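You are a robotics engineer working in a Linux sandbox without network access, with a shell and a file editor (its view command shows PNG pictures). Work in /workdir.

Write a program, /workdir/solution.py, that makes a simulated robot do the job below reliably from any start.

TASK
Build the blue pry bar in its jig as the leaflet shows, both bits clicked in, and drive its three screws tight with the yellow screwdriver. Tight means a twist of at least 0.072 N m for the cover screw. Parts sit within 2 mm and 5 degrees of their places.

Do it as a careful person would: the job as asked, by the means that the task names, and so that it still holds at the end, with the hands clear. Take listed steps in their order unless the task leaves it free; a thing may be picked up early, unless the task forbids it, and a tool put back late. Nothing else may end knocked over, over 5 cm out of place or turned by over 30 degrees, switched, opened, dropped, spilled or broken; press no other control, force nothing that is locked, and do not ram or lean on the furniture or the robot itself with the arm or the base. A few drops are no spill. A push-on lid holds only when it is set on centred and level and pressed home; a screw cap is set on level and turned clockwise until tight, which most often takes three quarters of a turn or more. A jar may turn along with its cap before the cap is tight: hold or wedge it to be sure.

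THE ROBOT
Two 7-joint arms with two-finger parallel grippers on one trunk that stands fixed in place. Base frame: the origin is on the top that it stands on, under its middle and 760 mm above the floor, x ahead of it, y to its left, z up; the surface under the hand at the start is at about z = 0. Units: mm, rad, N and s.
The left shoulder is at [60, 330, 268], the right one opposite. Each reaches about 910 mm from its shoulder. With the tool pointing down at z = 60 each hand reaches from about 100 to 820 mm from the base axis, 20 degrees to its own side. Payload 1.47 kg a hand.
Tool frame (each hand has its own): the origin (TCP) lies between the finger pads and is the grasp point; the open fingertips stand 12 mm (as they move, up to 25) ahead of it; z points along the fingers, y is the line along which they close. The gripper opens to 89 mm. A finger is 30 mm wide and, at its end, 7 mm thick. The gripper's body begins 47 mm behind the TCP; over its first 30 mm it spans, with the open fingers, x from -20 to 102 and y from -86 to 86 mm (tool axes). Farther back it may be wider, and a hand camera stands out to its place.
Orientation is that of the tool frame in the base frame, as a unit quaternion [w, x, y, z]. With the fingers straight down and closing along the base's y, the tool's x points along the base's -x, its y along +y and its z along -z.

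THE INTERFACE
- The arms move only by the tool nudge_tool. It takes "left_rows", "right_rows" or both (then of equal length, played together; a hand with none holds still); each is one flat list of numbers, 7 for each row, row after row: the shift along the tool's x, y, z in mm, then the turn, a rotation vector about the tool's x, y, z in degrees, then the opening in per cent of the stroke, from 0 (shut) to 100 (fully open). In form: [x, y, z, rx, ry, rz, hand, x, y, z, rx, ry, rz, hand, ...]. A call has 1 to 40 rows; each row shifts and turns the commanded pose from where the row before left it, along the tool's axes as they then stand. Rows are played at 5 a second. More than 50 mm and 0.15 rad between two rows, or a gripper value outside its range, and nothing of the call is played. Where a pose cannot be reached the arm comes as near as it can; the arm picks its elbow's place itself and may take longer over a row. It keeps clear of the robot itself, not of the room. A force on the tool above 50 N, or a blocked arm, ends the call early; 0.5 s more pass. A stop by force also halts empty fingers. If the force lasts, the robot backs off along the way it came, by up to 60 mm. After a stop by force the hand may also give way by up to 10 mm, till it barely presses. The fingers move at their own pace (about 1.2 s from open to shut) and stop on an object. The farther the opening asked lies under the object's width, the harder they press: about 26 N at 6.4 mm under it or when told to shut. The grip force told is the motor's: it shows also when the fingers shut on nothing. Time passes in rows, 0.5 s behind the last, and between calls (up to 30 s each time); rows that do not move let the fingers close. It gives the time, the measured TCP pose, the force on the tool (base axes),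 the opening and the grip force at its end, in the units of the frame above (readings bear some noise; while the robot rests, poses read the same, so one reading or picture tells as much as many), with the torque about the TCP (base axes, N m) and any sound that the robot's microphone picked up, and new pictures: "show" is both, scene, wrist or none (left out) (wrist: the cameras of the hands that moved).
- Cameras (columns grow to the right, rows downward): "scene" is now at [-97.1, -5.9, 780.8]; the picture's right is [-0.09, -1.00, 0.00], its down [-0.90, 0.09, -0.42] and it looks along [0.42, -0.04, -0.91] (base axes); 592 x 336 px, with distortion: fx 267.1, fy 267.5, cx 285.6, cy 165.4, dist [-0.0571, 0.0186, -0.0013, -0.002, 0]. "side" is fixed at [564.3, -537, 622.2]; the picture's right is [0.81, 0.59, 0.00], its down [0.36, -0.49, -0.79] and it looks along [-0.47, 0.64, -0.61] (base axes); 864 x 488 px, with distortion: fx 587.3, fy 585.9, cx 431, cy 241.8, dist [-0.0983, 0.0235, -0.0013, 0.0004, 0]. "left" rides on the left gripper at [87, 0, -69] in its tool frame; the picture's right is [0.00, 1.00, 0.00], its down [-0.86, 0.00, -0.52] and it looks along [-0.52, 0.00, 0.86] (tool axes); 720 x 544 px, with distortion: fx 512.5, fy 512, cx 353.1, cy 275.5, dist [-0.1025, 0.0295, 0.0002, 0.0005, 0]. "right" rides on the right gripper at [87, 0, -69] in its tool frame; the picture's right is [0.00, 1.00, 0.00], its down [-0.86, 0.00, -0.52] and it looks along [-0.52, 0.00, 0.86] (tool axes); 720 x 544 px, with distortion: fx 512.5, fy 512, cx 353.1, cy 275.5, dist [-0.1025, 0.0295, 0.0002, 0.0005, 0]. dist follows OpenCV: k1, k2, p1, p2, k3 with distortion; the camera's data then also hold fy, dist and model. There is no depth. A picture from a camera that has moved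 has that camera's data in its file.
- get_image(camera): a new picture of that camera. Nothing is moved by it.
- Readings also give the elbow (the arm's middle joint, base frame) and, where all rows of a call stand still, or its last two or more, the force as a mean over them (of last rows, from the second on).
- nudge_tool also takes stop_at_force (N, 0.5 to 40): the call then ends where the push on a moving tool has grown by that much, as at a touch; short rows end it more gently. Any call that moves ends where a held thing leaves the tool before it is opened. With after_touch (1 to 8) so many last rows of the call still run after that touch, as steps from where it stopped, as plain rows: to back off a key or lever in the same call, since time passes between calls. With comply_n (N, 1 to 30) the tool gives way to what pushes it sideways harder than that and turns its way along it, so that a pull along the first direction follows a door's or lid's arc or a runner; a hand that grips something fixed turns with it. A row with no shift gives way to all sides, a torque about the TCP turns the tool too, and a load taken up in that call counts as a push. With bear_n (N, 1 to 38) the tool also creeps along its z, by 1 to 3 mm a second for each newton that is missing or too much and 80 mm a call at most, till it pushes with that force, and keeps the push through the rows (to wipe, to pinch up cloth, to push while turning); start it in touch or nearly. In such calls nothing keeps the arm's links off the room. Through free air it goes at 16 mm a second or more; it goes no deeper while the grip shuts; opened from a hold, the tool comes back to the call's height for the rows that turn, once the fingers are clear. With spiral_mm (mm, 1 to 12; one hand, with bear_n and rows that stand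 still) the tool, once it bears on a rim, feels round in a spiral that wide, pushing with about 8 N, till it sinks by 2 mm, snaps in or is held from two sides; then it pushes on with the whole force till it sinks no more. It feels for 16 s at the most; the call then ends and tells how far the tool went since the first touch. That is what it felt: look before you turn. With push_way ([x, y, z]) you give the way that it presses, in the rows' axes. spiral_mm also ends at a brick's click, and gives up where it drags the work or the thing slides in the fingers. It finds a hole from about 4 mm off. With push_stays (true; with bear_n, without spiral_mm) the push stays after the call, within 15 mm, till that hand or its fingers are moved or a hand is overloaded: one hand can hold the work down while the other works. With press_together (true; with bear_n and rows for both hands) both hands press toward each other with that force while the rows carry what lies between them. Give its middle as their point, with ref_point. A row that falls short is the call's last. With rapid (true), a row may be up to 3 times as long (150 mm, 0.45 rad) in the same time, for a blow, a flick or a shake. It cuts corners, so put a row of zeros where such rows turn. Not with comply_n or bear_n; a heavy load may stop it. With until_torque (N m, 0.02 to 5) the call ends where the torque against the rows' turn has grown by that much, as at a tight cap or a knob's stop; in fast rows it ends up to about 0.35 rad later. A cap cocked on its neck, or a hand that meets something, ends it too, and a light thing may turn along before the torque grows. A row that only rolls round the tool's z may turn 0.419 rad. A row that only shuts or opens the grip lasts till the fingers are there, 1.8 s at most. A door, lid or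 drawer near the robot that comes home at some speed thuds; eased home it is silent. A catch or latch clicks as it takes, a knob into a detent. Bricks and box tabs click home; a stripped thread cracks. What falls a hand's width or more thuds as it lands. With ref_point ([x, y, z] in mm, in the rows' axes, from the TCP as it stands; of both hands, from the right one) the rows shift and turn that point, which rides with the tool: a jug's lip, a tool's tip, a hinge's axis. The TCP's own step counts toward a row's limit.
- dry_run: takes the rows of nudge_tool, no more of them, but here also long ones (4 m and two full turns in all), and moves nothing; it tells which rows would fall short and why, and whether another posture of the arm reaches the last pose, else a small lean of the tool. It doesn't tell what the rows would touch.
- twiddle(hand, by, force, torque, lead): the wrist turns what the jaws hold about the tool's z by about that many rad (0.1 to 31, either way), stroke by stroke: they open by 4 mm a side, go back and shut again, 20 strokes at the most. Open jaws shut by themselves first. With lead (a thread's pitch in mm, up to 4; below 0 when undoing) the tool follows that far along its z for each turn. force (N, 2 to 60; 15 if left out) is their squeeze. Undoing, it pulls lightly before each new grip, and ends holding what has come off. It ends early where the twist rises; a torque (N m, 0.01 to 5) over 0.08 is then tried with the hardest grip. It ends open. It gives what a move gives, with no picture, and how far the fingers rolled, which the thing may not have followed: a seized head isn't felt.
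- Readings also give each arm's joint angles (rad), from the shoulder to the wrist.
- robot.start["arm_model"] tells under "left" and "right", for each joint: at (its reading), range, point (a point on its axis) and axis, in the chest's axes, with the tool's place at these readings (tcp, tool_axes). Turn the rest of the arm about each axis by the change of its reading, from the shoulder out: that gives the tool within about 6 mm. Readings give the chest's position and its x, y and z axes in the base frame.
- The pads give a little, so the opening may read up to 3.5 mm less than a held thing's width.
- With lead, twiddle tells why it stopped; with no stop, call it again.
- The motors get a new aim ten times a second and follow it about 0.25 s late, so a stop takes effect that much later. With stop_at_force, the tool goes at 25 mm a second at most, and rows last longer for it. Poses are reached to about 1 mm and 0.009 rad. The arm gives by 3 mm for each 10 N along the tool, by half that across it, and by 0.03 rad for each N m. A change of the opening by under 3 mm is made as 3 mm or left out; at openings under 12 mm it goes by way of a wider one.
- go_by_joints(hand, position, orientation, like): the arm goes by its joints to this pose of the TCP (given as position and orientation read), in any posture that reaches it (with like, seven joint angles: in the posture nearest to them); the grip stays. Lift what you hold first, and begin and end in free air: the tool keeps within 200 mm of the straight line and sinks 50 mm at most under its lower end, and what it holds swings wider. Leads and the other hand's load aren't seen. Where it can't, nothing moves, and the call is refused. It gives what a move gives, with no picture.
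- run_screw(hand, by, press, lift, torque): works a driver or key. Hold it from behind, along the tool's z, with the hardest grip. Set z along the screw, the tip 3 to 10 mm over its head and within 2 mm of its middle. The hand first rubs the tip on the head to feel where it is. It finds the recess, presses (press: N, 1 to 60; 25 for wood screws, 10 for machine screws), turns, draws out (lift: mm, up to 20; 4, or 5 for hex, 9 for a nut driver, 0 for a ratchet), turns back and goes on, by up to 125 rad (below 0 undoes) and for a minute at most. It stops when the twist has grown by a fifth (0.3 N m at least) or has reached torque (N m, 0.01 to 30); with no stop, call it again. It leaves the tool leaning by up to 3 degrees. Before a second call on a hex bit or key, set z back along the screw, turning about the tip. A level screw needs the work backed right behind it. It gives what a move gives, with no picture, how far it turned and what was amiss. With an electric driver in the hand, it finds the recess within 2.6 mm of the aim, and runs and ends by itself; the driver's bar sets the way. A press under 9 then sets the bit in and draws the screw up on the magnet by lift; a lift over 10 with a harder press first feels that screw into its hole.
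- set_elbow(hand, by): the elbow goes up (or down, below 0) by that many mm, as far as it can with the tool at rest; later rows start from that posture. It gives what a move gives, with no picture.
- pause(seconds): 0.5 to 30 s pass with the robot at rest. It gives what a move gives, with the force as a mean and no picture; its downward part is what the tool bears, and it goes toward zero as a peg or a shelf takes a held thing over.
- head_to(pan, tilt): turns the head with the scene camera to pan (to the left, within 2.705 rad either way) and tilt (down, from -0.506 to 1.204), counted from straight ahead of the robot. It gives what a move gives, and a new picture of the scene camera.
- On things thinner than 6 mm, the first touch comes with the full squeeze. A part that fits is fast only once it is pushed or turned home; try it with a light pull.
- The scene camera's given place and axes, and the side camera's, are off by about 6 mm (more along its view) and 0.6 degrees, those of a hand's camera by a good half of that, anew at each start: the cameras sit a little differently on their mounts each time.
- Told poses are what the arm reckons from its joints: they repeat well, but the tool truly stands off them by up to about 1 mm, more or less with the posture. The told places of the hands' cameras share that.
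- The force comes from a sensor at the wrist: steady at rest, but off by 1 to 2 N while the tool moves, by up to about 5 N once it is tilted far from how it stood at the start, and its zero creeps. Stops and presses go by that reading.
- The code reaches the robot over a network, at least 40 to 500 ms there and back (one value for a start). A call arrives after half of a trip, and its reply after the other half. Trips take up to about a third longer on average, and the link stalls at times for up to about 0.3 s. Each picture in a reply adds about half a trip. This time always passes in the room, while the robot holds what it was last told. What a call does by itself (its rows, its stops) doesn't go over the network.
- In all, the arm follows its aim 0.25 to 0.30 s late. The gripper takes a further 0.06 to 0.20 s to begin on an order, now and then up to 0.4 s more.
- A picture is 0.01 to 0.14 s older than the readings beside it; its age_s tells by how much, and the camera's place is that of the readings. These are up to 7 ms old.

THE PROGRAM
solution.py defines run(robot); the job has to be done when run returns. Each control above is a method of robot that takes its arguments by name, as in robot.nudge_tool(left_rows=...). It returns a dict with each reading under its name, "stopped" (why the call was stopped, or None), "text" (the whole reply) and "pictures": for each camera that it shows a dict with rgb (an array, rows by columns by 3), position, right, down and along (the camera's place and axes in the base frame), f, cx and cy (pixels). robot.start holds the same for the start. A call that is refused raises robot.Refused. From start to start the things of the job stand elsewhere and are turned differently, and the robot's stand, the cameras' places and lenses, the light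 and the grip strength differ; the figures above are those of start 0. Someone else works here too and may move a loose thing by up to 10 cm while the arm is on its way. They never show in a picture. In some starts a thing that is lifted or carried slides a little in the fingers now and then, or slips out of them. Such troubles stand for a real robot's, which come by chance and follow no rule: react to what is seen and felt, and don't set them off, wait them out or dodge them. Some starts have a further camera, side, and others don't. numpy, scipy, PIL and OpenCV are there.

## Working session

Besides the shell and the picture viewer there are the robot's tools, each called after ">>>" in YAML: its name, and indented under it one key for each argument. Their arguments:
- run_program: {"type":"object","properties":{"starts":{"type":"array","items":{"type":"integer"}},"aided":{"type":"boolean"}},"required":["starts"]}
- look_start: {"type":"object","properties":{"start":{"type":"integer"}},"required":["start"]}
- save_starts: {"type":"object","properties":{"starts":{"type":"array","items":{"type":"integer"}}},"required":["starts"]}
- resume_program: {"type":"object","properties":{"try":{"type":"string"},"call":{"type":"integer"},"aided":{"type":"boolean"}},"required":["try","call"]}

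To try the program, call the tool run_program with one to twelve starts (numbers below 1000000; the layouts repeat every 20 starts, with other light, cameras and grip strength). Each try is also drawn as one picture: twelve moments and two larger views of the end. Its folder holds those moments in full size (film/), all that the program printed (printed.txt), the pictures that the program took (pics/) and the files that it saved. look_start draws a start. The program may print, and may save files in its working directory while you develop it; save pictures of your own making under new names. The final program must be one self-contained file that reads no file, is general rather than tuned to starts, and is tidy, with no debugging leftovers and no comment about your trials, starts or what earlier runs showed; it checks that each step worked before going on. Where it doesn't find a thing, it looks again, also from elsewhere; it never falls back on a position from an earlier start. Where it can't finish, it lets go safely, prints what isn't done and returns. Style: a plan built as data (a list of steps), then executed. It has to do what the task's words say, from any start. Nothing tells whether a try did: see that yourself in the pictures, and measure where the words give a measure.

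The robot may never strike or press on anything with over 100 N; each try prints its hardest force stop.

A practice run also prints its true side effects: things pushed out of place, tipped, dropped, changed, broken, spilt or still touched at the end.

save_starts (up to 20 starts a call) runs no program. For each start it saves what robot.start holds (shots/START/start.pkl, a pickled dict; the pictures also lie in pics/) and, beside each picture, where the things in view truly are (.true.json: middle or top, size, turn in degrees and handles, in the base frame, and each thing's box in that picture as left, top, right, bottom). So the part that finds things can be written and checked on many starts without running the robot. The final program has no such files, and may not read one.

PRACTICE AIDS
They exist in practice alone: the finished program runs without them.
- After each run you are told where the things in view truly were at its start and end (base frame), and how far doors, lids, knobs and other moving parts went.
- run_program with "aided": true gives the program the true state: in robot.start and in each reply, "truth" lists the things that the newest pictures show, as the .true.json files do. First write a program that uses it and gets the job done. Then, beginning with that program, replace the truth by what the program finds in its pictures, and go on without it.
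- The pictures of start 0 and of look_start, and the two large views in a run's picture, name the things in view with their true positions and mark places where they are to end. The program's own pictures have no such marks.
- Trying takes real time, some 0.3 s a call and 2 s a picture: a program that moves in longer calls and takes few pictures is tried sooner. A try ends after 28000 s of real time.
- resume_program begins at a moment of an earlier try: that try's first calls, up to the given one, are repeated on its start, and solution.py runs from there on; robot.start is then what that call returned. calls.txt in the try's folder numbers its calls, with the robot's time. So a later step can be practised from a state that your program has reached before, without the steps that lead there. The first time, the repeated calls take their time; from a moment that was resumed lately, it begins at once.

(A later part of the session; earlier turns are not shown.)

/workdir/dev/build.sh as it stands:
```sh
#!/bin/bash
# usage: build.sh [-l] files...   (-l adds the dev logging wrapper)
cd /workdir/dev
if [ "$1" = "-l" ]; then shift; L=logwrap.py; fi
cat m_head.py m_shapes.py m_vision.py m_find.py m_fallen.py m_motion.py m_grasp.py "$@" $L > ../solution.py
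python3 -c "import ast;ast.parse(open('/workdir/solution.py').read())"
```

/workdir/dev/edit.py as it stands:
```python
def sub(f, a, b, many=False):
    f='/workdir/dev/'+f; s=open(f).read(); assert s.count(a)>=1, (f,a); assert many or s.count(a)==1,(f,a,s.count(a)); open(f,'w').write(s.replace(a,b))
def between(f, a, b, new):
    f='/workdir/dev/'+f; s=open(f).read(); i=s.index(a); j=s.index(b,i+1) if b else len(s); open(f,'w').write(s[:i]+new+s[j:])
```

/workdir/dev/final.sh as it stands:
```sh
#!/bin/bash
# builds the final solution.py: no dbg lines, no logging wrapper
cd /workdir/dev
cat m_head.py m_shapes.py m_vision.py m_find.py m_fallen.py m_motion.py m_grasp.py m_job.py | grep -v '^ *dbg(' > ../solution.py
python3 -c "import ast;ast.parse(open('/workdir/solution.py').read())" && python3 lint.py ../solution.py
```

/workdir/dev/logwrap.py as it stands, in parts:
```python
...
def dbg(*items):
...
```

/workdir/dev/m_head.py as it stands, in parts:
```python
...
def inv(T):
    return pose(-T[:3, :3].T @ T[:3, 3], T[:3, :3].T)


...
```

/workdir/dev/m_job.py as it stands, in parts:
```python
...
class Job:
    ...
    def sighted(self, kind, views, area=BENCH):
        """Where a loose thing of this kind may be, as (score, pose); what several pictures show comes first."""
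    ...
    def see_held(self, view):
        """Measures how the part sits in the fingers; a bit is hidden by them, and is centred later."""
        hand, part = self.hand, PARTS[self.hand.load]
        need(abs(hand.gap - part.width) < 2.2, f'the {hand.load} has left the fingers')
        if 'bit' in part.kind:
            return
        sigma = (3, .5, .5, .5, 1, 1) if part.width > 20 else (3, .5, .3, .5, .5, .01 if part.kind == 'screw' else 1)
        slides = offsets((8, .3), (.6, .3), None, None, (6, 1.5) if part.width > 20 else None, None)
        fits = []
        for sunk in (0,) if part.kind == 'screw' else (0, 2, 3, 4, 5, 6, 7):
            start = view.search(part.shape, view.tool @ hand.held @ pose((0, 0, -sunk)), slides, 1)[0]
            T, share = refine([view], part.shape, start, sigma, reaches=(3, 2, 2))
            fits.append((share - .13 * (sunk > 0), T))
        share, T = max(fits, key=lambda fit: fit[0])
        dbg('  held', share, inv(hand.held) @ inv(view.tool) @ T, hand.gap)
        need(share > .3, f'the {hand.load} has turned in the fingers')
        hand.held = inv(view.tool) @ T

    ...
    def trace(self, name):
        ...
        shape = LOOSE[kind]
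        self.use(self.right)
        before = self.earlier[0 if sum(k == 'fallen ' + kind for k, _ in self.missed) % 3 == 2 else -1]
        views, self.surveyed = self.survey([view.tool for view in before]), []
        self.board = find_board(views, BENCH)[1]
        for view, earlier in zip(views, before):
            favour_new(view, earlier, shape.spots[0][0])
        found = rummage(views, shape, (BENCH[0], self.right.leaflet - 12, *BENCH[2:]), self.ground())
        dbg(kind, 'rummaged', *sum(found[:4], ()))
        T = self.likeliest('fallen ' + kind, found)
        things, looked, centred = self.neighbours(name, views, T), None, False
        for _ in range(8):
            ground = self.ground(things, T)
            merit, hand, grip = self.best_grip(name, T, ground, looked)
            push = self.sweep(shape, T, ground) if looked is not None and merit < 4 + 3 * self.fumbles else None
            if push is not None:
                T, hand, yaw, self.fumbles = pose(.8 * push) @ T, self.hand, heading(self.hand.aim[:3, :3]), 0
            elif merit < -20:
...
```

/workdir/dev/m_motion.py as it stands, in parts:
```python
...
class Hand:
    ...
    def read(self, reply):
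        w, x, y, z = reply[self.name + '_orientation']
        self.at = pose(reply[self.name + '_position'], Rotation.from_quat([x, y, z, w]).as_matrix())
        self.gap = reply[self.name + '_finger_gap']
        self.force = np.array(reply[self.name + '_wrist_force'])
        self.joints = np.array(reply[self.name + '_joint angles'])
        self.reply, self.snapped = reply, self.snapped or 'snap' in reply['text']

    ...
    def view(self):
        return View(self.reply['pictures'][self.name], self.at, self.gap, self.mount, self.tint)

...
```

```bash
cd /workdir; sed -n 800,1130p dev/m_job.py
```

```text
            taker.go(goal @ pose((0, 0, -80)))
            thing = self.see_driver(giver, taker) if giver.load == 'screwdriver' else giver.at @ giver.held
            goal = thing @ grasp
            taker.go(goal @ pose((0, 0, -40)))
            need(taker.feel(goal, 3.5, 2) < 4, f'a finger met the {giver.load}')
            held = inv(taker.at) @ thing
            taker.grip(0)
            dbg('  taken', taker.gap, taker.force)
            need(abs(taker.gap - width) < 1.5 + width / 8, f'the fingers missed the {giver.load}')
            held[1, 3] = 0
            taker.load, taker.held, taker.source = giver.load, held, giver.source
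            self.hand = taker
        finally:
            free = self.other(self.hand)
            free.let_go(26)
            free.go(free.aim @ pose((0, 0, -80)), step=15)
            self.park(free)
        taker.go(pose((*taker.aim[:2, 3], DRIVER_HEIGHT), pointing_down(heading(taker.aim[:3, :3]))), step=20)

    def lay_down(self, T):
        """Lays what the working hand holds at T."""
        hand = self.hand
        goal = T @ inv(hand.held)
        hand.go(*self.travel(raised(goal, 14), 80 if hand.load == 'screwdriver' else CARRY), step=25)
        hand.feel(raised(goal, -2), 3.5)
        hand.let_go(14 if hand.load == 'screwdriver' else 8)
        hand.go(raised(hand.aim, 30), step=8)
        self.surveyed = []

    # ---- the screwdriver

    def driving(self):
        """Whether the right hand holds the screwdriver along its fingers."""
        return self.right.load == 'screwdriver' and self.right.held[2, 0] > .7

    def restore_driver(self):
        """Takes the screwdriver however it has fallen and lays it where it last lay on the bench."""
        self.pick_fallen('screwdriver')
        hand = self.hand
        hand.source = min((self.driver_rest @ pose(R=rot('x', a)) for a in (0, 180)), key=lambda T: (T @ inv(hand.held))[2, 2])
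        self.lay_down(hand.source)

    def lift_driver(self, hands):
        """Picks the screwdriver up from above, with the first of these hands that reaches it."""
        self.doubts['screwdriver'] += 1
        if self.doubts['screwdriver'] > 2 and self.driver_rest is not None:
            self.restore_driver()
        T = at_height(levelled(self.sight('screwdriver')[0][1]), 16)
        hand = next((h for h in hands if h.room(T @ DRIVER_GRASPS[h.name]) > 0), hands[-1])
        shape, grasp = SHAPES['screwdriver'], DRIVER_GRASPS[hand.name]
        self.use(hand)
        hand.opening = STROKE
        first = hand.look(*self.travel(self.beside(at_height(T @ pose((54, 0, 0), FLIP), 150), 30)))
        found = self.sighted('screwdriver', [first], around(T, 250))
        dbg('  first', *sum(found[:2], ()))
        need(found and found[0][0] > .2, 'the screwdriver is not where it was')
        hand.opening = 52
        second = hand.look(at_height(levelled(found[0][1]) @ pose((34, 0, 0), FLIP), 80))
        T, share = refine([first, second], shape, found[0][1], (3, 3, 3, .01, 3, 3))
        dbg('  second', share, T)
        need(share > .25, 'the screwdriver is not where it was')
        hand.go(raised(levelled(T) @ grasp, 50))
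        self.surveyed = []
        self.pick_up('screwdriver', T, levelled(T) @ grasp, DRIVER_WIDTH, 14)
        self.doubts['screwdriver'] = 0
        if self.driver_home is None:
            self.driver_home = self.driver_rest = T

    def set_driver_aside(self):
        """Lays the screwdriver on bare bench to the right of the work."""
        hand, grasp = self.right, DRIVER_GRASPS['right']
        self.use(hand)
        hand.opening = STROKE
        views = [hand.look(*self.travel(pose((280, y, 320), pointing_down(-90, 25)))) for y in (-300, -440, -580)]
        clearance = bare_bench(views, (100, 440, -640, -300))

        def room(T):
            return min(hand.room(T @ grasp) + 10, *(min(clearance(p), from_jig(self.jig, p)) - r for p, r in driver_outline(T)[:11]))

        place = max((flat(x, y, 16) for x in range(150, 220, 10) for y in range(-510, -380, 5)), key=room)
        dbg('aside', place, room(place))
        need(room(place) > 0, 'there is no place to lay the screwdriver aside')
        self.lift_driver([hand])
        self.lay_down(place)
        self.driver_rest = place

    def see_driver(self, giver, taker):
        """The offered screwdriver's pose, as seen by the hand that has it across its fingers or is about to."""
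        hand = taker if self.driving() else giver
        shape, view, T = SHAPES['screwdriver'], hand.look(), giver.at @ giver.held
        others = [(fingers(self.other(hand).gap), self.other(hand).at)]
        start = view.search(shape, T, offsets((12, 1.5), (2, 1), (3, 1.5), None, (6, 1.5), None), 3, others)[0]
        T, share = max((refine([view], shape, T, (4, 1.5, 1.5, .01, 2, 1), others, (6, 4, 3, 2, 2), S) for S in (T, start)),
                       key=lambda t: t[1])
        dbg('  driver', share, inv(giver.at @ giver.held) @ T)
        need(share > .2, 'the screwdriver is not in the fingers')
        return T

    def pass_driver_back(self):
        """Hands the screwdriver from the right hand to the left, which grips it clear of the other's fingers."""
        self.use(self.right)
        fingertips = carry(inv(self.right.held), (0, 0, 25))[0]
        self.hand_over(pose((max(0, fingertips - 62), 0, 0)) @ DRIVER_GRASPS['left'])

    def take_driver(self):
        """Gets the screwdriver into the right hand, along its fingers, or back to its place there if it has crept."""
        if self.driving():
            tip = carry(self.right.held, (DRIVER_LENGTH, 0, 0))
            if tip[2] > 152 and norm(tip[:2]) < 18:
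                return self.use(self.right)
            self.pass_driver_back()
        elif not self.left.load:
            self.lift_driver([self.left, self.right])
        if self.hand is self.right:
            half_turn = pose(R=rot('x', 180))
            self.hand_over(half_turn @ DRIVER_GRASPS['left'])
            self.left.held = self.left.held @ half_turn
        self.hand_over(DRIVER_GRASPS['butt'])

    def note_tip(self, tip):
        """Takes the screwdriver to run from between the pads to this point of the tool frame."""
        axis = unit(tip)
        self.right.held = pose(tip - DRIVER_LENGTH * axis, turn(np.degrees(np.cross(UP, axis))) @ DRIVER_GRASPS['butt'][:3, :3].T)

    def sighting(self, point, tip, distance):
        """The right hand's pose at which its camera sees this point in line with the tip, so far behind it."""
        hand = self.right
        R = pointing_down(bearing(point - hand.shoulder))
        return pose(point - R @ (tip + distance * unit(tip - hand.mount[:3, 3])), R)

    def see_tip(self):
        """Where the screwdriver's point is in the tool frame, from its outline against the bare top of the jig."""
        hand = self.right
        tip = carry(hand.held, (DRIVER_LENGTH, 0, 0))
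        for _ in range(3):
            over = self.sighting(carry(self.jig, (-18, 22, 16)), tip, 45)
            view = hand.look(*self.travel(over, over[2, 3]))
            need(hand.gap > DRIVER_WIDTH - 6, 'the screwdriver has left the fingers')
            T = view.search(SHAPES['tip'], view.tool @ pose(tip * UP), offsets((28, .4), (4, .4), None, None, None, None), 1)[0]
            T, share = refine([view], SHAPES['tip'], T, (1, 1, .01, .01, .01, .01), reaches=(2, 2))
            dbg('  tip', share, (inv(view.tool) @ T)[:3, 3], tip)
            need(share > .4, "the screwdriver's point is not in sight")
            last, tip = tip, (inv(view.tool) @ T)[:3, 3]
            self.note_tip(tip)
            self.see_jig([view], [(SHAPES['screwdriver'], view.tool @ hand.held)])
            if norm(tip - last) < 5:
                break
        return tip

    def aim_at(self, name):
        """Brings the point over the screw: it goes along the camera's line of sight to the head, so a touch tells its depth."""
        hand, tip = self.right, self.see_tip()

        def before(distance):
            return self.sighting(carry(self.jig @ self.built[name], (0, 0, 15 - min(3, self.turned[name] / 8))), tip, distance)

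        view = hand.look(before(20))
        self.see_jig([view], [(SHAPES['screwdriver'], view.tool @ hand.held)])
        hand.go(before(14))
        hand.land(before(14), tip, .6)
        beyond = 26 - hand.feel(before(-26), 3.5)
        dbg('  touched', beyond, hand.force, carry(inv(hand.at) @ before(0), tip))
        need(hand.reply['stopped'], f'the screwdriver does not meet the {name}')
        tip = tip - beyond * unit(tip - hand.mount[:3, 3])
        self.note_tip(tip)
        hand.go(raised(before(0), 7))
        hand.land(raised(before(0), 7), tip, .7)

    def drive(self, name):
        """Turns the screw till the twist is reached, and aims afresh to feel that it holds."""
        hand, stops = self.right, 0
        self.turned.setdefault(name, 0)
        for _ in range(20):
            self.take_driver()
            self.aim_at(name)
            reply = self.robot.run_screw(hand='right', by=60, press=10, lift=4, torque=TWIST)
            hand.read(reply)
            hand.reset()
            dbg('  turned', reply['turned'], reply['stopped'], carry(hand.at @ hand.held, (DRIVER_LENGTH, 0, 0)), angle(hand.at[:3, 2], -UP), hand.gap)
            self.turned[name] += reply['turned']
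            hand.draw_out(22)
            hand.unwind()
            tight = 'twist has grown' in (reply['stopped'] or '')
            stops = stops + 1 if tight and reply['turned'] < 1.5 else int(tight)
            if stops == (2 if self.turned[name] > 15 else 4):
                return
        raise Trouble(f'the {name} does not come tight')

    def see_bar(self, views):
        """Measures the jig and the finished bar apart; gives the pose of the jig that would go with the bar."""
        bar, jig = self.assembly(False), SHAPES['jig']
        start = views[-1].search(jig, self.jig, offsets((6, .7), (6, .7), None, None, None, (3, .5)), 2, [(bar, self.jig)])[0]
        self.jig, share = refine(views, jig, at_height(levelled(start), 0), (3, 3, 1.5, .2, .2, 2), [(bar, self.jig)])
        need(share > .3, 'the jig is not where it was')
        shifts = offsets((8, .7), (5, .7), None, None, None, (4, .5))
        starts = [self.jig] + [views[-1].search(bar, raised(self.jig, dz), shifts, 2)[0] for dz in (0, 2, 5)]
        fits = [refine(views, bar, T, (3, 3, 3, 2, 2, 2), [(jig, self.jig)])[0] for T in starts]
        score, T = max(((shown(views, bar, T, [(jig, self.jig)]) + .04 * (T is fits[0]), T) for T in fits), key=lambda fit: fit[0])
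        dbg('  bar', share, score, inv(self.jig) @ T)
        need(score > .3, 'the bar is not in the jig')
        return T

    def check_bar(self):
        """Looks whether the bar still lies down in its jig, and lays it in again if it has come to rest on a post."""
        name, ends = 'cover plate', carry(BAR, [(-80, 0, 13), (80, 0, 13)])
        self.use(max(self.free_hands(), key=lambda hand: max(hand.room(self.seat(name) @ PARTS[name].grasp(yaw)) for yaw in (0, 180))))
        for within in (1.9, 2.4, 2.9):
            T = self.see_bar(self.inspect(name))
            if norm(carry(T, ends) - carry(self.jig, ends)).max() < within:
                return
            self.pick_up(name, T @ self.built[name], self.grasp_at(name, T @ self.built[name]), PARTS[name].width, 10)
            self.lay_down(self.jig @ self.built[name])
        raise Trouble('the bar does not lie down in its jig')

    def return_driver(self):
        """Lays the screwdriver where it was found, and looks whether it lies there."""
        for _ in range(3 if self.driver_home is not None else 0):
            if self.driving():
                self.pass_driver_back()
            elif self.left.load != 'screwdriver':
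                off = inv(self.driver_home) @ self.sight('screwdriver')[0][1]
                dbg('  home', off)
                if norm(carry(off, (100, 0, 0))[:2] - (100, 0)) < 25 and abs(bearing(off[:3, 0])) < 15:
                    return
                need(len(self.free_hands()) == 2, 'a hand is not free for the screwdriver')
                self.lift_driver([self.left, self.right])
            self.use(self.left if self.left.load else self.right)
            self.lay_down(self.driver_home)
        need(self.driver_home is None, 'the screwdriver does not stay in its place')

    def clear_hands(self):
        """Lowers whatever is still held till it rests, lets it go, and parks both hands."""
        for hand in (self.left, self.right):
            if hand.load:
                self.use(hand)
                hand.feel(at_height(hand.aim, 25), 3.5)
                hand.let_go(20)
            self.park(hand)

    # ---- after trouble

    def recover(self):
        """Puts down what is still held, unless it is the screwdriver ready for work, and finds the jig afresh."""
        hand = self.hand
        if hand:
            self.park(self.other(hand))
        if hand and hand.load:
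            hand.grip(0)
        if hand and hand.load and hand.gap < 3:
            hand.load = None
        if hand and not hand.load:
            hand.let_go(8)
            up = raised(hand.aim, 30 * (hand.aim[2, 3] < 70))
            hand.go(up if hand.room(up) > -10 else hand.eased(up), step=8)
        elif hand and hand.source is None:
            self.put_aside()
        elif hand and not self.driving() and hand.room(hand.source @ inv(hand.held)) > -15:
            self.doubts[hand.load] = 0
            self.lay_down(hand.source)
        self.surveyed = []
        if self.right.tint is not None:
            self.find_jig()


PLAN = [
    ('check the left camera', Job.check_camera, 'left'),
    ('check the right camera', Job.check_camera, 'right'),
    ('find the jig', Job.find_jig),
    ('make room at the jig', Job.make_room),
    ('look over the bench', Job.note_bench),
    ('lay the back plate in the jig', Job.fit, 'back plate'),
    ('set the core over the pins', Job.fit, 'core'),
    ('look over the bench with the core in', Job.note_bench),
    ('lay the red bit in the rear pocket', Job.fit, 'red bit'),
    ('click the red bit in', Job.click, 'red bit'),
    ('lay the green bit in the front pocket', Job.fit, 'green bit'),
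    ('click the green bit in', Job.click, 'green bit'),
    ('set the cover plate over the pins', Job.fit, 'cover plate'),
    ('set the clip on the rear pin', Job.fit, 'clip'),
    ('look over the bench with the clip on', Job.note_bench),
    ('set the rear screw in its hole', Job.fit, 'rear screw'),
    ('set the middle screw in its hole', Job.fit, 'middle screw'),
    ('set the front screw in its hole', Job.fit, 'front screw'),
    ('drive the rear screw tight', Job.drive, 'rear screw'),
    ('drive the middle screw tight', Job.drive, 'middle screw'),
    ('drive the front screw tight', Job.drive, 'front screw'),
    ('see that the bar lies down in its jig', Job.check_bar),
]
TIDYING = [
    ('slide the jig back', Job.slide_jig_back),
    ('put the screwdriver back', Job.return_driver),
    ('take the hands clear', Job.clear_hands),
]
TRIES = 12


def carry_out(job, action, *args):
    """Tries a step a few times; gives what stood in its way, or None once it has worked."""
    trouble = None
    for _ in range(TRIES):
        try:
            if trouble:
                job.recover()
            action(job, *args)
            return None
        except (Trouble, job.robot.Refused, ValueError, IndexError) as error:
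            trouble = error
            dbg('TROUBLE', error, '' if isinstance(error, Trouble) else __import__('traceback').format_exc())
    return trouble


def run(robot):
    job, undone = Job(robot), []
    for plan in (PLAN, TIDYING):
        for n, (what, *step) in enumerate(plan):
            trouble = carry_out(job, *step)
            if trouble:
                print(f'Could not {what}: {trouble}.')
                undone += [what] if plan is TIDYING else [later for later, *_ in plan[n:]]
                if plan is PLAN:
                    carry_out(job, Job.recover)
                    break
    print('Not done: ' + '; '.join(undone) + '.' if undone else 'The pry bar is built.')
```

```bash
cd /workdir; cat > /tmp/e1.py <<'EOF'
exec(open('/workdir/dev/edit.py').read())
sub('m_job.py', """            fits.append((share - .13 * (sunk > 0), T))
""", """            slid = abs((inv(view.tool @ hand.held) @ T)[0, 3])
            fits.append((share - .08 * (sunk > 0) * max(1, slid), T))
""")
sub('m_job.py', """        dbg(kind, 'rummaged', *sum(found[:4], ()))
""", """        found += [(score / 2, T) for score, T in self.sighted(kind, views)[:kind != 'screw'] if score > .7]
        dbg(kind, 'rummaged', *sum(found[:4], ()))
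""")
EOF
cat dev/t_hyp2.py; sed -n 1,202p dev/m_fallen.py
```

```text
import pickle,numpy as np
D=sorted(pickle.load(open('/tmp/hyp0.pkl','rb'))+pickle.load(open('/tmp/hyp1.pkl','rb')),key=lambda d:d[:2])
def pick(f,a,b,c,screw):
    f=f[[0,2,3,4,5,6,7]] if not screw else f[[0,2,3,4]]
    return f[np.argmax(f[:,1]-a*(f[:,0]>0)-b*np.maximum(0,abs(f[:,2])-c))]
for d,n,name,e,f in D:
    s='screw' in name
    old=f[0] if s else pick(f,.13,0,0,s); new=pick(f,.08,.08,1,s)
    if old[0]>0 or new[0]>0 or (e is not None and e[2]<-1.8) or abs(old[2])>1.3:
        print(d[1:].replace('_start',' '),n,name[:5],'true',None if e is None else e[[0,2]],'old %d %.1f new %d %.1f |'%(old[0],old[2],new[0],new[2]),' '.join('%.2f/%.1f'%(r[1],r[2]) for r in f[[0,2,3,4,5,6]]))


# ---------------------------------------------------------------- finding a thing that lies anyhow

def loose(kind, middle, thickness=0, tilts=(90,), roll=6):
    """The thing's shape with the edges of its underside.

    middle is a frame in it whose x runs along it. On level ground that axis has one of the tilts to the vertical,
    and the thing is turned about it by a multiple of roll.
    """
    s = copy.deepcopy(SHAPES[kind])
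    s.middle = pose(middle, rot('y', -90) if kind == 'screw' else None)
    s.length, s.width = np.ptp(carry(inv(s.middle), s.corners), axis=0)[:2]
    s.round = not thickness
    s.rests = np.array([rot('y', tilt - 90) @ rot('x', a) @ s.middle[:3, :3].T for tilt in tilts for a in range(0, 360, roll)])
    s.ups = s.rests[:, 2]
    e = s.edges[(s.edges[:, 2] <= thickness) | (kind == 'clip')] * (1, 1, 1, 1, 1, 1, 1, 1, -1, 1, 1, -1, 1)
    e[:, 2] -= thickness if kind == 'clip' else e[:, 2]
    if s.round:
        s.spots = [(colour, np.unique(spots * abs(s.middle[:3, 0]), axis=0)) for colour, spots in s.spots]
    else:
        s.edges = np.vstack([s.edges, e[(kind != 'core') | (abs(e[:, 0] - 25) > 30) | (abs(e[:, 1]) > 10)]])
    if kind == 'core':
        s.spots = s.spots[::-1]
    if kind == 'screw':
        s.spots = [(colour, np.outer((2, 5, 8, 12, 14.5), UP)) for colour in ('new', 'grey')]
    s.points = s.edges[np.random.default_rng(0).permutation(len(s.edges))[:700], :3]
    return s


LOOSE = {'back plate': loose('back plate', (0, 0, 2), 4, roll=45), 'core': loose('core', (8, 0, 3), 6, roll=90),
         'cover plate': loose('cover plate', (0, 0, 1.5), 3, roll=90), 'clip': loose('clip', (8, 0, 3), 1.2, (82, 90, 98), 90),
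         'red bit': loose('red bit', (-2, 0, 0), 0, (0, 90)), 'green bit': loose('green bit', (-2, 0, 0), 0, (0, 90)),
         'screw': loose('screw', (0, 0, 9), 0, (0, 79.5, 180)), 'screwdriver': loose('screwdriver', (60, 0, 0), 0, (92.5,))}


class Ground:
    """The height of some (shape, pose) over each square mm of the bench, which ends at x = limit.

    taken are points at which no loose thing can have its middle.
    """

    CORNER = np.array([0, -700])

    def __init__(self, things, limit, taken=()):
        self.heights, self.limit, self.taken = np.zeros((600, 1300), np.float32), limit, taken
        for shape, T in things:
            (x0, y0), (x1, y1) = self.cells(np.percentile(carry(T, shape.corners), (0, 100), axis=0)).T
            patch = self.heights[x0:x1 + 1, y0:y1 + 1]
            xy = np.moveaxis(np.mgrid[x0:x1 + 1, y0:y1 + 1], 0, -1) + self.CORNER
            for planes in shape.solids:
                planes = planes @ inv(T)
                rise = np.where(abs(planes[:, 2]) < 1e-6, 1e-6, planes[:, 2])
                z = -(xy @ planes[:, :2].T + planes[:, 3]) / rise
                top = z[..., rise > 0].min(-1)
                np.maximum(patch, top * (top > z[..., rise < 0].max(-1)), out=patch)
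        self.lowest, self.highest = (f(self.heights, np.ones((7, 7), np.uint8)) for f in (cv2.erode, cv2.dilate))

    def cells(self, points):
        return np.moveaxis(np.rint(points[..., :2] - self.CORNER).astype(int).clip(0, (599, 1299)), -1, 0)

    def clearance(self, points, heights=None):
        """How far the lowest of these points stands over the ground."""
        return (points[..., 2] - (self.heights if heights is None else heights)[tuple(self.cells(points))]).min(-1)

    def bears(self, shape, R, p):
        """How well the shape rests on the ground in these poses, neither sunk into it, afloat nor about to topple."""
        points = shape.points[:50] @ R.transpose(0, 2, 1) + p[:, None]
        off = self.clearance(points, self.highest).clip(0) - self.clearance(points, self.lowest).clip(None, 0)
        steady = np.exp(-(np.degrees(np.arccos((R[:, 2] @ shape.ups.T).max(1).clip(-1, 1))) / 8) ** 2)
        cells = tuple(self.cells(points))
        propped = .4 + .3 * ramp((self.highest[cells] - self.lowest[cells]).max(1), 1, 4)
        touching = .4 + .6 * np.exp(-(off / (2.5 + shape.length / 10)) ** 2)
        middles = p + R @ shape.middle[:3, 3]
        free = np.all([middles[:, 0] < self.limit, *(norm(middles - point) > 6 for point in self.taken)], 0)
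        return touching * (propped + (1 - propped) * steady) * free


def favour_new(view, earlier, colour):
    """Makes this colour count mainly where the picture differs from an earlier one that was taken from the same place."""
    ground = carry(view.camera, offsets((.5, .1), (.4, .1), None, None, None, None)[:, :3] + UP) - view.camera[:3, 3]
    ground = view.camera[:3, 3] + ground * (10 - view.camera[2, 3]) / ground[:, 2:]
    warp = cv2.findHomography(earlier.project(ground), view.project(ground))[0]
    then = cv2.warpPerspective(earlier.smooth, warp, view.rgb.shape[1::-1], borderMode=cv2.BORDER_REPLICATE)
    now, then = (np.sqrt(cv2.GaussianBlur(image, (0, 0), .8) + 10) for image in (view.smooth, then))
    then *= np.median(now / then, (0, 1))
    beyond = np.maximum(now - cv2.dilate(then, None), cv2.erode(then, None) - now).clip(0)
    changed = cv2.dilate(ramp(norm(beyond), .5, 1.5), None)
    view.cache[colour] = changed.clip(.1) if colour == 'new' else changed.clip(.35) * view.colour_map(colour)


def at_pixels(image, view, points):
    uv = np.rint(view.project(points)).astype(int).clip(0, view.size - 1)
    return image[uv[..., 1], uv[..., 0]]


def voted(views, score, centres, batch=1000):
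    """For each of these points, the mean of score(view, indices) over the pictures that show it."""
    total, count = np.zeros((2, len(centres)))
    for view in views:
        for first in range(0, len(centres), batch):
            seen = first + at_pixels(view.open_pixels(), view, centres[first:first + batch]).nonzero()[0]
            if len(seen):
                total[seen] += np.sqrt(score(view, seen).clip(0))
                count[seen] += 1
    return (total / (count + .25)) ** 2


def colour_votes(views, shape, R, p):
    def score(view, k):
        shares = []
        for name, spots in shape.spots:
            points = spots[::1 + len(spots) // 9] @ R[k].transpose(0, 2, 1) + p[k, None]
            has = at_pixels(view.colour_map(name.split()[-1]), view, points).mean(1)
            if name in ('red', 'green') and not shape.round:
                has[R[k, 2, 2] < 0] = .6
            shares.append(1 - has if name.startswith('not') else has)
        names = [name for name, _ in shape.spots]
        return np.sqrt(np.min([has for name, has in zip(names, shares) if name == names[0]], 0) * agreement(shares, names))
    return voted(views, score, p + R @ shape.middle[:3, 3], 5000)


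def edge_votes(views, shape, R, p, blur):
    edges = shape.edges[np.random.default_rng(0).permutation(len(shape.edges))[:400]]
    middles = p + R @ shape.middle[:3, 3]
    middle = np.median(middles, 0)

    def score(view, k):
        eye = np.einsum('kji,kj->ki', R[k], view.camera[:3, 3] - p[k])
        a, b = (eye @ n.T >= (edges[:, :3] * n).sum(1) for n in (edges[:, 6:9], edges[:, 9:12]))
        i, j = ((a != b) | (a & b & (edges[:, 12] > 0))).nonzero()
        points, tangents = np.einsum('nij,nkj->kni', R[k[i]], edges[j, :6].reshape(-1, 2, 3))
        uv = view.project(p[k[i]] + points)
        way = facing((view.project(p[k[i]] + points + .1 * tangents) - uv)[:, ::-1] * (-1, 1))
        u, v = np.rint(uv).astype(int).clip(0, view.size - 1).T
        pixel = norm(view.camera[:3, 3] - middle) / view.focus[0]
        maps = view.edge_maps(int(np.clip(round(blur / pixel), 1, 6)))
        value = maps[way, v, u] / 255 - maps[(way + 4) % 8, v, u] / 510
        return np.bincount(i, value, len(k)) / (np.bincount(i, minlength=len(k)) + 3)
    return voted(views, score, middles)


def evolve(views, shape, R, p, ground):
    """Scores these poses, varies the best of each kind and scores again, ever more finely; gives (score, pose)."""
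    rng, (along, middle) = np.random.default_rng(0), shape.middle[:3, [0, 3]].T
    swing = 115 / np.where(abs(along) > .5, shape.width, shape.length)
    for blur in np.sqrt(shape.length / 16) * np.array([1.3, 1.1, .9, .7, .6, .5, .4, .3]):
        order = np.argsort(-edge_votes(views, shape, R, p, blur) * colour_votes(views, shape, R, p) * ground.bears(shape, R, p))
        kinds = np.c_[3 * (p + R @ middle) / shape.length, 1.5 * R @ along, R[:, 2, 2] * (not shape.round)]
        counts, best = {}, []
        for k in order[:6000]:
            key = tuple(np.rint(kinds[k]))
            counts[key] = counts.get(key, 0) + 1
            if counts[key] <= 8 and len(best) < 250:
                best.append((counts[key], k))
        leaders = [pose(p[k], R[k]) for count, k in best if count == 1]
        R, p = (a[[k for _, k in best]].repeat(16, 0) for a in (R, p))
        noise = rng.normal(0, blur, (len(p), 6)) * (rng.random((len(p), 6)) < .6)
        noise[::4] = 0
        noise[::4, :3] = R[::4] @ along * rng.normal(0, shape.length / 12, (len(p) // 4, 1))
        noise[::16] = 0
        varied = R @ turn(noise[:, 3:] * swing)
        R, p = varied, p + 1.3 * noise[:, :3] + (R - varied) @ middle
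    flips = [] if shape.round else [shape.middle @ pose(R=rot(axis, 180)) @ inv(shape.middle) for axis in 'xyz']
    leaders = leaders[:14] + [T @ flip for T in leaders[:2] for flip in flips]
    leaders += [steadied(shape, T) for T in leaders[:3] + leaders[14:]]
    sigma = np.r_[2, 2, 2, swing.clip(0, 2)]
    fits = sorted((fitted(views, shape, T, sigma, ground) for T in leaders), key=lambda f: -f[0])
    for _ in range(2):
        fits = sorted(fits + [fitted(views, shape, T, 2 * sigma, ground) for _, T in fits[:2]], key=lambda f: -f[0])
    return fits


def steadied(shape, T):
    """T turned about the thing's middle into the nearest of the ways in which it rests on level ground."""
    up, middle = shape.ups[(shape.ups @ T[2, :3]).argmax()], shape.middle[:3, 3]
    return T @ pose(middle, turn(unit(np.cross(up, T[2, :3])) * angle(up, T[2, :3]))) @ pose(-middle)


def fitted(views, shape, T, sigma, ground):
    """The pose near T that fits those of the pictures that show it, with its score."""
    views = [view for view in views if view.sees(carry(T, shape.middle[None, :3, 3]))[0]]
    T = refine(views, shape, T, sigma, reaches=(3, 2, 2))[0] if views else T
    R, p = T[None, :3, :3], T[None, :3, 3]
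    share = voted(views, lambda view, _: np.array([shown([view], shape, T, within=1.2)]), p + R @ shape.middle[:3, 3])
    return float((share * colour_votes(views, shape, R, p) * ground.bears(shape, R, p))[0]), T


def rummage(views, shape, area, ground, count=150000):
    """Poses of any tilt that the thing may have in these pictures, as (score, pose), the best first."""
    rng, (colour, spots) = np.random.default_rng(0), shape.spots[0]
    cells = np.stack(np.meshgrid(np.arange(*area[:2], 2.), np.arange(*area[2:], 2.), np.arange(2, 56, 3.)), -1).reshape(-1, 3)
    cells = cells[abs(ground.clearance(cells[:, None], ground.lowest) - 18) < 22]
    likely = voted(views, lambda view, k: at_pixels(view.colour_map(colour), view, cells[k]), cells, 20000) ** 5 + 1e-12
    angles = rng.uniform(0, 360, count), rng.normal(0, 1200 / shape.length, count), rng.uniform(0, 360, count)
    R = Rotation.from_euler('xyz', np.transpose(angles), degrees=True).as_matrix() @ shape.middle[:3, :3].T
    R[::2] = turn(np.outer(angles[2][::2], UP)) @ rng.choice(shape.rests, count // 2)
    p = cells[rng.choice(len(cells), count, p=likely / likely.sum())] + rng.uniform(-1, 1, (count, 3))
    p -= np.einsum('kij,kj->ki', R, spots[rng.integers(len(spots), size=count)])
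    scores = [colour_votes(views, shape, *some) * ground.bears(shape, *some) for some in zip(np.split(R, 10), np.split(p, 10))]
    best = np.argsort(-np.concatenate(scores))[:count // 5]
    return evolve(views, shape, R[best], p[best], ground)
```

```bash
cd /workdir; cat > /tmp/e1.py <<'EOF'
exec(open('/workdir/dev/edit.py').read())
sub('m_job.py', """            fits.append((share - .13 * (sunk > 0), T))
""", """            along = abs((inv(view.tool @ hand.held) @ T)[0, 3])
            fits.append((share - .08 * (sunk > 0) - .08 * max(0, along - 1), T))
""")
sub('m_job.py', """for sunk in (0,) if part.kind == 'screw' else (0, 2, 3, 4, 5, 6, 7):""", """for sunk in (0, 2, 3, 4, 5, 6, 7)[:4 if part.kind == 'screw' else None]:""")
sub('m_job.py', """        dbg(kind, 'rummaged', *sum(found[:4], ()))
""", """        found += [(score / 2, T) for score, T in self.sighted(kind, views)[:kind != 'screw'] if score > .7]
        dbg(kind, 'rummaged', *sum(found[:4], ()))
""")
EOF
python3 /tmp/e1.py && dev/final.sh && wc -l solution.py && cp solution.py bak/final_2300.py && dev/build.sh -l m_job.py; python3 dev/t_hyp2.py 2>&1 | tail -30; sed -n 1,197p dev/m_find.py
```

```text
lines 2357 longest 140 over 140: 0
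2357 solution.py
32 123 44 back  true [ 1.1 -2.2] old 0 0.7 new 0 0.7 | 0.71/0.7 0.70/-0.6 0.64/-1.2 0.52/-2.4 0.46/-3.5 0.43/-4.6
32 127 41 core true [ 0.2 -1.4] old 0 -0.1 new 2 1.1 | 0.67/-0.1 0.77/1.1 0.69/2.0 0.59/3.5 0.53/4.7 0.49/5.5
33 135 50 core true [-0.9 -5.3] old 5 0.2 new 5 0.2 | 0.46/-3.7 0.56/-2.1 0.62/-1.2 0.70/-0.3 0.73/0.2 0.70/1.2
37 402 73 core true None old 3 -1.4 new 3 -1.4 | 0.67/0.1 0.77/-0.7 0.82/-1.4 0.68/-2.4 0.65/-3.3 0.44/-4.7
37 410 323 clip true None old 2 -1.6 new 2 -1.6 | 0.57/0.5 0.83/-1.6 0.71/-2.6 0.61/-3.6 0.58/-5.3 0.59/-6.1
37 415 142 clip true None old 2 -1.7 new 2 -1.7 | 0.64/0.3 0.83/-1.7 0.69/-2.9 0.64/-4.0 0.61/-5.3 0.60/-6.1
37 419 31 back  true None old 2 0.4 new 2 0.4 | 0.64/-0.0 0.83/0.4 0.71/-0.1 0.63/0.2 0.56/-0.1 0.53/-0.1
39 421 46 core true [-0.6 -3.7] old 5 2.1 new 4 1.0 | 0.55/-2.2 0.65/-0.4 0.69/0.4 0.70/1.0 0.71/2.1 0.68/3.2
39 426 34 back  true [ 0.3 -2.8] old 3 -0.6 new 3 -0.6 | 0.69/-0.9 0.75/0.0 0.83/-0.6 0.69/-1.1 0.63/-1.8 0.44/-0.1
39 426 48 core true [-0.1 -3.9] old 0 -0.4 new 3 -0.5 | 0.63/-0.4 0.65/0.5 0.75/-0.5 0.72/-1.2 0.57/-2.4 0.44/-4.1
39 426 205 cover true [ 2.1 -2.2] old 0 0.7 new 0 0.7 | 0.74/0.7 0.55/-0.2 0.56/-3.1 0.41/-3.6 0.40/-4.4 0.38/0.8
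39 428 45 core true [-0.9 -2.6] old 4 1.1 new 4 1.1 | 0.49/-2.5 0.59/-0.5 0.68/-0.0 0.74/1.1 0.67/1.4 0.60/2.9
39 428 99 cover true [ 0.3 -0.4] old 2 1.1 new 2 1.1 | 0.58/-0.0 0.75/1.1 0.73/1.2 0.61/2.6 0.62/1.4 0.56/1.4
39 430 118 back  true [-0.1 -1.9] old 0 -0.1 new 0 -0.1 | 0.74/-0.1 0.78/-1.4 0.67/-1.8 0.52/-3.8 0.39/-5.2 0.45/0.8
43 442 46 back  true [ 0.1 -3.8] old 4 -1.3 new 4 -1.3 | 0.65/-1.2 0.69/-0.1 0.73/-0.7 0.80/-1.3 0.74/-1.7 0.53/-0.5
43 450 104 back  true [ 1.1 -1.4] old 0 1.3 new 0 1.3 | 0.75/1.3 0.68/-0.1 0.64/-1.9 0.58/-3.3 0.44/2.6 0.43/1.8
43 451 35 back  true [ 0.3 -1.9] old 2 0.9 new 2 0.9 | 0.70/0.2 0.83/0.9 0.66/1.3 0.44/0.8 0.51/1.2 0.52/0.8
43 451 175 clip true [ 0.9 -1.4] old 0 -0.3 new 2 1.2 | 0.45/-0.3 0.55/1.2 0.55/1.9 0.53/3.4 0.52/4.4 0.49/3.7
43 457 29 back  true [ 0.1 -3. ] old 3 0.5 new 3 0.5 | 0.56/-0.0 0.72/-0.2 0.85/0.5 0.76/1.1 0.60/0.6 0.56/0.3
43 457 117 clip true [ 0.3 -0. ] old 3 -3.3 new 0 -0.2 | 0.55/-0.2 0.67/-2.0 0.70/-3.3 0.59/-4.7 0.65/-5.3 0.61/-6.1
43 457 170 clip true [-0.3 -0.9] old 6 -6.5 new 0 0.0 | 0.55/0.0 0.69/-2.2 0.68/-3.2 0.61/-4.3 0.66/-5.3 0.72/-6.5


# ---------------------------------------------------------------- finding things

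def ramp(v, low, high):
    return ((v - low) / (high - low)).clip(0, 1)


def hues(rgb, tint):
    """Red over green, yellow over blue, and how much yellower than halfway from wood to brass the pixels are."""
    r, g, b = np.moveaxis(np.log(rgb + 4), -1, 0)
    rosy, warm = r - g - tint[0], (r + g) / 2 - b - tint[1]
    return rosy, warm, .36 * np.tanh(warm / .92) - rosy


def tint_of(views):
    """The camera's colour cast, from pictures of the dark bench with the wooden board on it."""
    rgb = np.vstack([v.smooth[:340:3, ::3].reshape(-1, 3) for v in views])
    tint = np.median(hues(rgb, (.1, .2))[:2], 1)
    _, warm, brassy = hues(rgb, tint)
    wood = (warm > .4) & (abs(brassy + .05) < .13) & (rgb.max(1) > 100)
    if wood.sum() > 300:
        tint[0] -= np.median(brassy[wood]) + .05
    return tint


def colours(rgb, tint):
    """For each colour's name, how well these pixels show it (0 to 1)."""
    rosy, warm, brassy = hues(rgb, tint)
    lit = ramp(rgb.max(-1), 30, 55)
    return {'blue': lit * ramp(-warm, .15, .35) * ramp(-rosy, .08, .22),
            'red': lit * ramp(rosy - .5 * warm, .1, .25) * ramp(rosy, .1, .25),
            'green': lit * ramp(-rosy, .06, .16) * ramp(warm, -.2, -.05),
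            'yellow': lit * ramp(warm, .35, .6) * ramp(brassy, .03, .08) * ramp(rosy, -.17, -.07),
            'gold': lit * ramp(warm, .15, .35) * ramp(brassy, -.035, .015) * ramp(rosy, -.15, -.05),
            'wood': lit * ramp(warm, .25, .45) * ramp(-brassy, -.04, 0) * ramp(brassy, -.25, -.17),
            'grey': ramp(rgb.max(-1), 50, 85) * ramp(-abs(warm), -.45, -.25) * ramp(-abs(rosy), -.25, -.15)}


def agreement(shares, names):
    """One score from the shares of each group of spots that show their colour."""
    weights = np.array([.4 if name.startswith('not') else 1. for name in names])
    return np.exp(np.tensordot(weights / weights.sum(), np.log(.1 + .9 * np.array(shares)), 1))


def colour_score(view, shape, T, others=()):
    shares = []
    for name, spots in shape.spots:
        points = carry(T, spots)
        has = colours(pick(view.smooth, view.project(points)[None])[0], view.tint)[name.split()[-1]]
        shares.append(np.where(view.sees(points, others), 1 - has if name.startswith('not') else has, .5).mean())
    return float(agreement(shares, [name for name, _ in shape.spots]))


def plan_view(view, area, z, grain):
    """The picture as seen from straight above on the level z: places, pixels, and which of them are in view."""
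    x0, x1, y0, y1 = area
    places = np.stack(np.broadcast_arrays(np.arange(x0, x1, grain)[:, None], np.arange(y0, y1, grain), z), -1)
    coarse = places[::4, ::4]
    seen = view.sees(coarse.reshape(-1, 3)).reshape(coarse.shape[:2]).repeat(4, 0).repeat(4, 1)
    return places, pick(view.smooth, view.project(places)), seen[:places.shape[0], :places.shape[1]]


def distinct(ranked, count, gap, twist=25):
    """The first so many of these (score, pose) that are not near a better one."""
    kept = []
    for score, T in ranked:
        if all(norm((T - K)[:2, 3]) > gap or angle(T[:3, 0], K[:3, 0]) > twist for _, K in kept):
            kept.append((score, T))
            if len(kept) == count:
                break
    return kept


def by_colour(view, shape, area, level, count):
    """Level poses at which the shape's colours and outline match the picture best."""
    names, spots = zip(*shape.spots)
    reach = norm(np.vstack(spots)[:, :2]).max()
    grain, anchor = (1. if reach > 40 else .5), spots[0][len(spots[0]) // 2]
    places, rgb, seen = plan_view(view, area, level + anchor[2], grain)
    maps, rim = colours(rgb, view.tint), int(2.2 * reach / grain) + 20
    stride = 3 if names[0] == 'blue' else 2
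    seeds = np.argwhere((maps[names[0]] * seen)[::stride, ::stride] > .4) * stride
    maps = {name: np.pad(np.where(seen, maps[name.split()[-1]], .5), rim, constant_values=.5) for name in set(names)}
    yaws = np.arange(0, 360, np.degrees(2.5 * grain / reach))

    def cells(seeds, points, yaw):
        return tuple((seeds[:, None] + rim + np.rint(((points - anchor) @ rot('z', yaw).T)[:, :2] / grain).astype(int)).T)
    scores = np.zeros((len(yaws), len(seeds)))
    for i, yaw in enumerate(yaws):
        shares = [maps[name][cells(seeds, points, yaw)].mean(0) for name, points in shape.spots]
        scores[i] = agreement([1 - has if name.startswith('not') else has for name, has in zip(names, shares)], names)
    outline = shape.edges[(abs(shape.edges[:, 2] - anchor[2]) < 3) & (abs(shape.edges[:, 5]) < .3)]
    outline = outline[::1 + len(outline) // 80]
    edges = np.pad(np.where(seen, edge_maps(rgb, 2) / np.float32(255), .3), ((0, 0), (rim, rim), (rim, rim)), constant_values=.3)
    scores *= scores > .45
    for i, yaw in enumerate(yaws):
        likely = scores[i].nonzero()[0]
        ways = facing((outline[:, 3:6] @ rot('z', yaw).T)[:, :2] * (1, -1))
        scores[i, likely] *= .3 + edges[(ways[:, None], *cells(seeds[likely], outline[:, :3], yaw))].mean(0)
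    best = zip(*np.unravel_index(np.argsort(-scores, None)[:1500], scores.shape))
    return distinct(((scores[i, j], flat(*places[tuple(seeds[j])], yaws[i]) @ pose(-anchor)) for i, j in best if scores[i, j]), count, 6)


def settle(view, shape, T, others=(), slack=4., depth=8.):
    """Fits the shape to the picture from a rough pose; gives a score and the pose."""
    centre = shape.corners.mean(0)
    reach = norm(shape.corners - centre).max()
    sight = view.camera[:3, 3] - carry(T, centre)
    pixel = norm(sight) / view.focus[0]
    spread = int(np.clip(round(slack / pixel / 3), 1, 4))
    step = 1.3 * spread * pixel
    swing = np.degrees(step / reach)
    grid = offsets((slack, step), (slack, step), None, None, None, (min(3 * swing, 12), swing))
    stride = step * norm(sight) / reach
    tries = [view.search(shape, pose(unit(sight) * d) @ T, grid, spread, others)
             for d in (steps(depth, stride) if depth > stride / 2 else [0])]
    start = max(tries, key=lambda t: t[1])[0]
    T, share = refine([view], shape, start, (5, 5, 3, 1.5, 1.5, 5), others, (spread + 2, 3, 2, 2))
    return share * colour_score(view, shape, T, others), T


def adjusted(views, shape, T):
    """The level pose near T that these close pictures show, or T if they show too little of the shape."""
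    start = views[-1].search(shape, T, offsets((4, .7), (4, .7), None, None, None, None), 2)[0]
    near, share = refine(views, shape, T, (2, 2, .5, .05, .05, .5), start=start)
    return near if share > .35 else T


def find_shape(view, shape, area, levels, others=()):
    """Poses that the shape may have in the picture, as (score, pose), the best first."""
    rough = [T for z in levels for _, T in by_colour(view, shape, area, z, 5)]
    return distinct(sorted((settle(view, shape, T, others) for T in rough), key=lambda t: -t[0]), 4, 6)


def find_heads(view, area, levels):
    """Bright, grey discs of the size of a screw's head, as (score, pose) with the head at each of these levels."""
    eye, z = view.camera[:3, 3], np.median(levels)
    grain = max(.3, .6 * (eye[2] - z) / view.focus[0])
    places, rgb, seen = plan_view(view, area, z, grain)
    light = np.log(rgb[..., 2] + 15)
    grey = colours(rgb, view.tint)['grey'].astype(np.float32)
    inner, outer = (cv2.blur(light, (int(width / grain) | 1,) * 2) for width in (6, 13))
    seeds = np.argwhere(seen & (inner > outer + .02))
    if not len(seeds):
        return []

    def ring(image, radius):
        a = np.arange(16) * np.pi / 8
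        return pick(image, seeds[:, None, ::-1] + radius / grain * np.c_[np.cos(a), np.sin(a)]).T
    rim, ground = np.maximum(ring(light, 3.1), ring(light, 3.7)), np.minimum(ring(light, 4.7), ring(light, 5.3))
    step = (rim - ground).mean(0)
    even = ramp(step / (rim.std(0) + .02), 1, 7) * ramp(step / (rim.std(0) + ground.std(0) + .03), .5, 3.5)
    recess = ramp(rim.mean(0) - np.sort(ring(light, 1.9), 0)[:5].mean(0), -.12, .1)
    score = np.zeros_like(light)
    score[tuple(seeds.T)] = np.sqrt(even) * recess * ring(grey, 3.2).mean(0)
    peaks = np.argwhere((score == cv2.dilate(score, np.ones((11, 11), np.uint8))) & (score > .15))
    peaks = peaks[np.argsort(-score[tuple(peaks.T)])[:14]]
    return [(float(score[i, j]), pose(eye + (places[i, j] - eye) * (level - eye[2]) / (z - eye[2]) - 16 * UP))
            for i, j in peaks for level in levels]


def find_board(views, area):
    """The wooden board's score and pose, from where its colour ends."""
    plans = [plan_view(view, area, 8, 3.) for view in views]
    wood = np.max([colours(rgb, view.tint)['wood'] * seen for view, (_, rgb, seen) in zip(views, plans)], 0)
    grid, yaws = offsets((165, 3), (165, 3), None, None, None, None)[:, :3], range(0, 180, 3)
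    outside = [(abs(grid @ rot('z', yaw))[:, :2] - (115, 85)).max(1).reshape(111, 111) for yaw in yaws]
    scores = np.array([cv2.filter2D(wood, -1, np.float32((d < 0) * (d > -15)) - .5 * ((d > 0) & (d < 15))) for d in outside])
    k, i, j = np.unravel_index(scores.argmax(), scores.shape)
    T = flat(*plans[0][0][i, j, :2], 0, yaws[k])
    view = min(views, key=lambda view: norm(view.project(T[:3, 3]) - view.centre))
    return max((settle(view, SHAPES['board'], T @ flat(0, 0, 0, a), slack=6, depth=0) for a in (0, 180)), key=lambda f: f[0])


def bare_bench(views, area):
    """A function that gives how far a point lies from any broad patch that is brighter than the bench in all pictures."""
    plans = [plan_view(view, area, 8, 2.) for view in views]
    light = np.min([np.where(seen, rgb.max(2), 255) for _, rgb, seen in plans], 0)
    taken = cv2.morphologyEx(np.uint8(light > 1.8 * np.percentile(light, 30)), cv2.MORPH_OPEN, np.ones((5, 5), np.uint8))
    distance = 2 * cv2.distanceTransform(1 - taken, cv2.DIST_L2, 3)
    return lambda p: distance[tuple(np.clip((p[:2] - area[::2]) // 2, 0, np.array(taken.shape) - 1).astype(int))]


def find_leaflet(views):
    """The x of the long, straight edge at which the bright leaflet rises behind the work."""
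    plans = [plan_view(view, (270, 460, -190, 30), 0, 2.) for view in views]
    light = np.log(np.min([np.where(seen, rgb.mean(2), 255) for _, rgb, seen in plans], 0) + 10)
    return float(plans[0][0][1 + np.percentile(light[2:] - light[:-2], 20, axis=1).argmax(), 0, 0])


def colour_middle(view, colour, T, reach, ys):
    """Where along the x of T the middle of a patch of this colour lies."""
    xs = steps(reach, .1)
    points = carry(T, [[(x, y, 0) for x in xs] for y in ys])
    has = colours(pick(view.smooth, view.project(points)), view.tint)[colour].sum(0)
    return float(has @ xs / (has.sum() + 1e-6))
```

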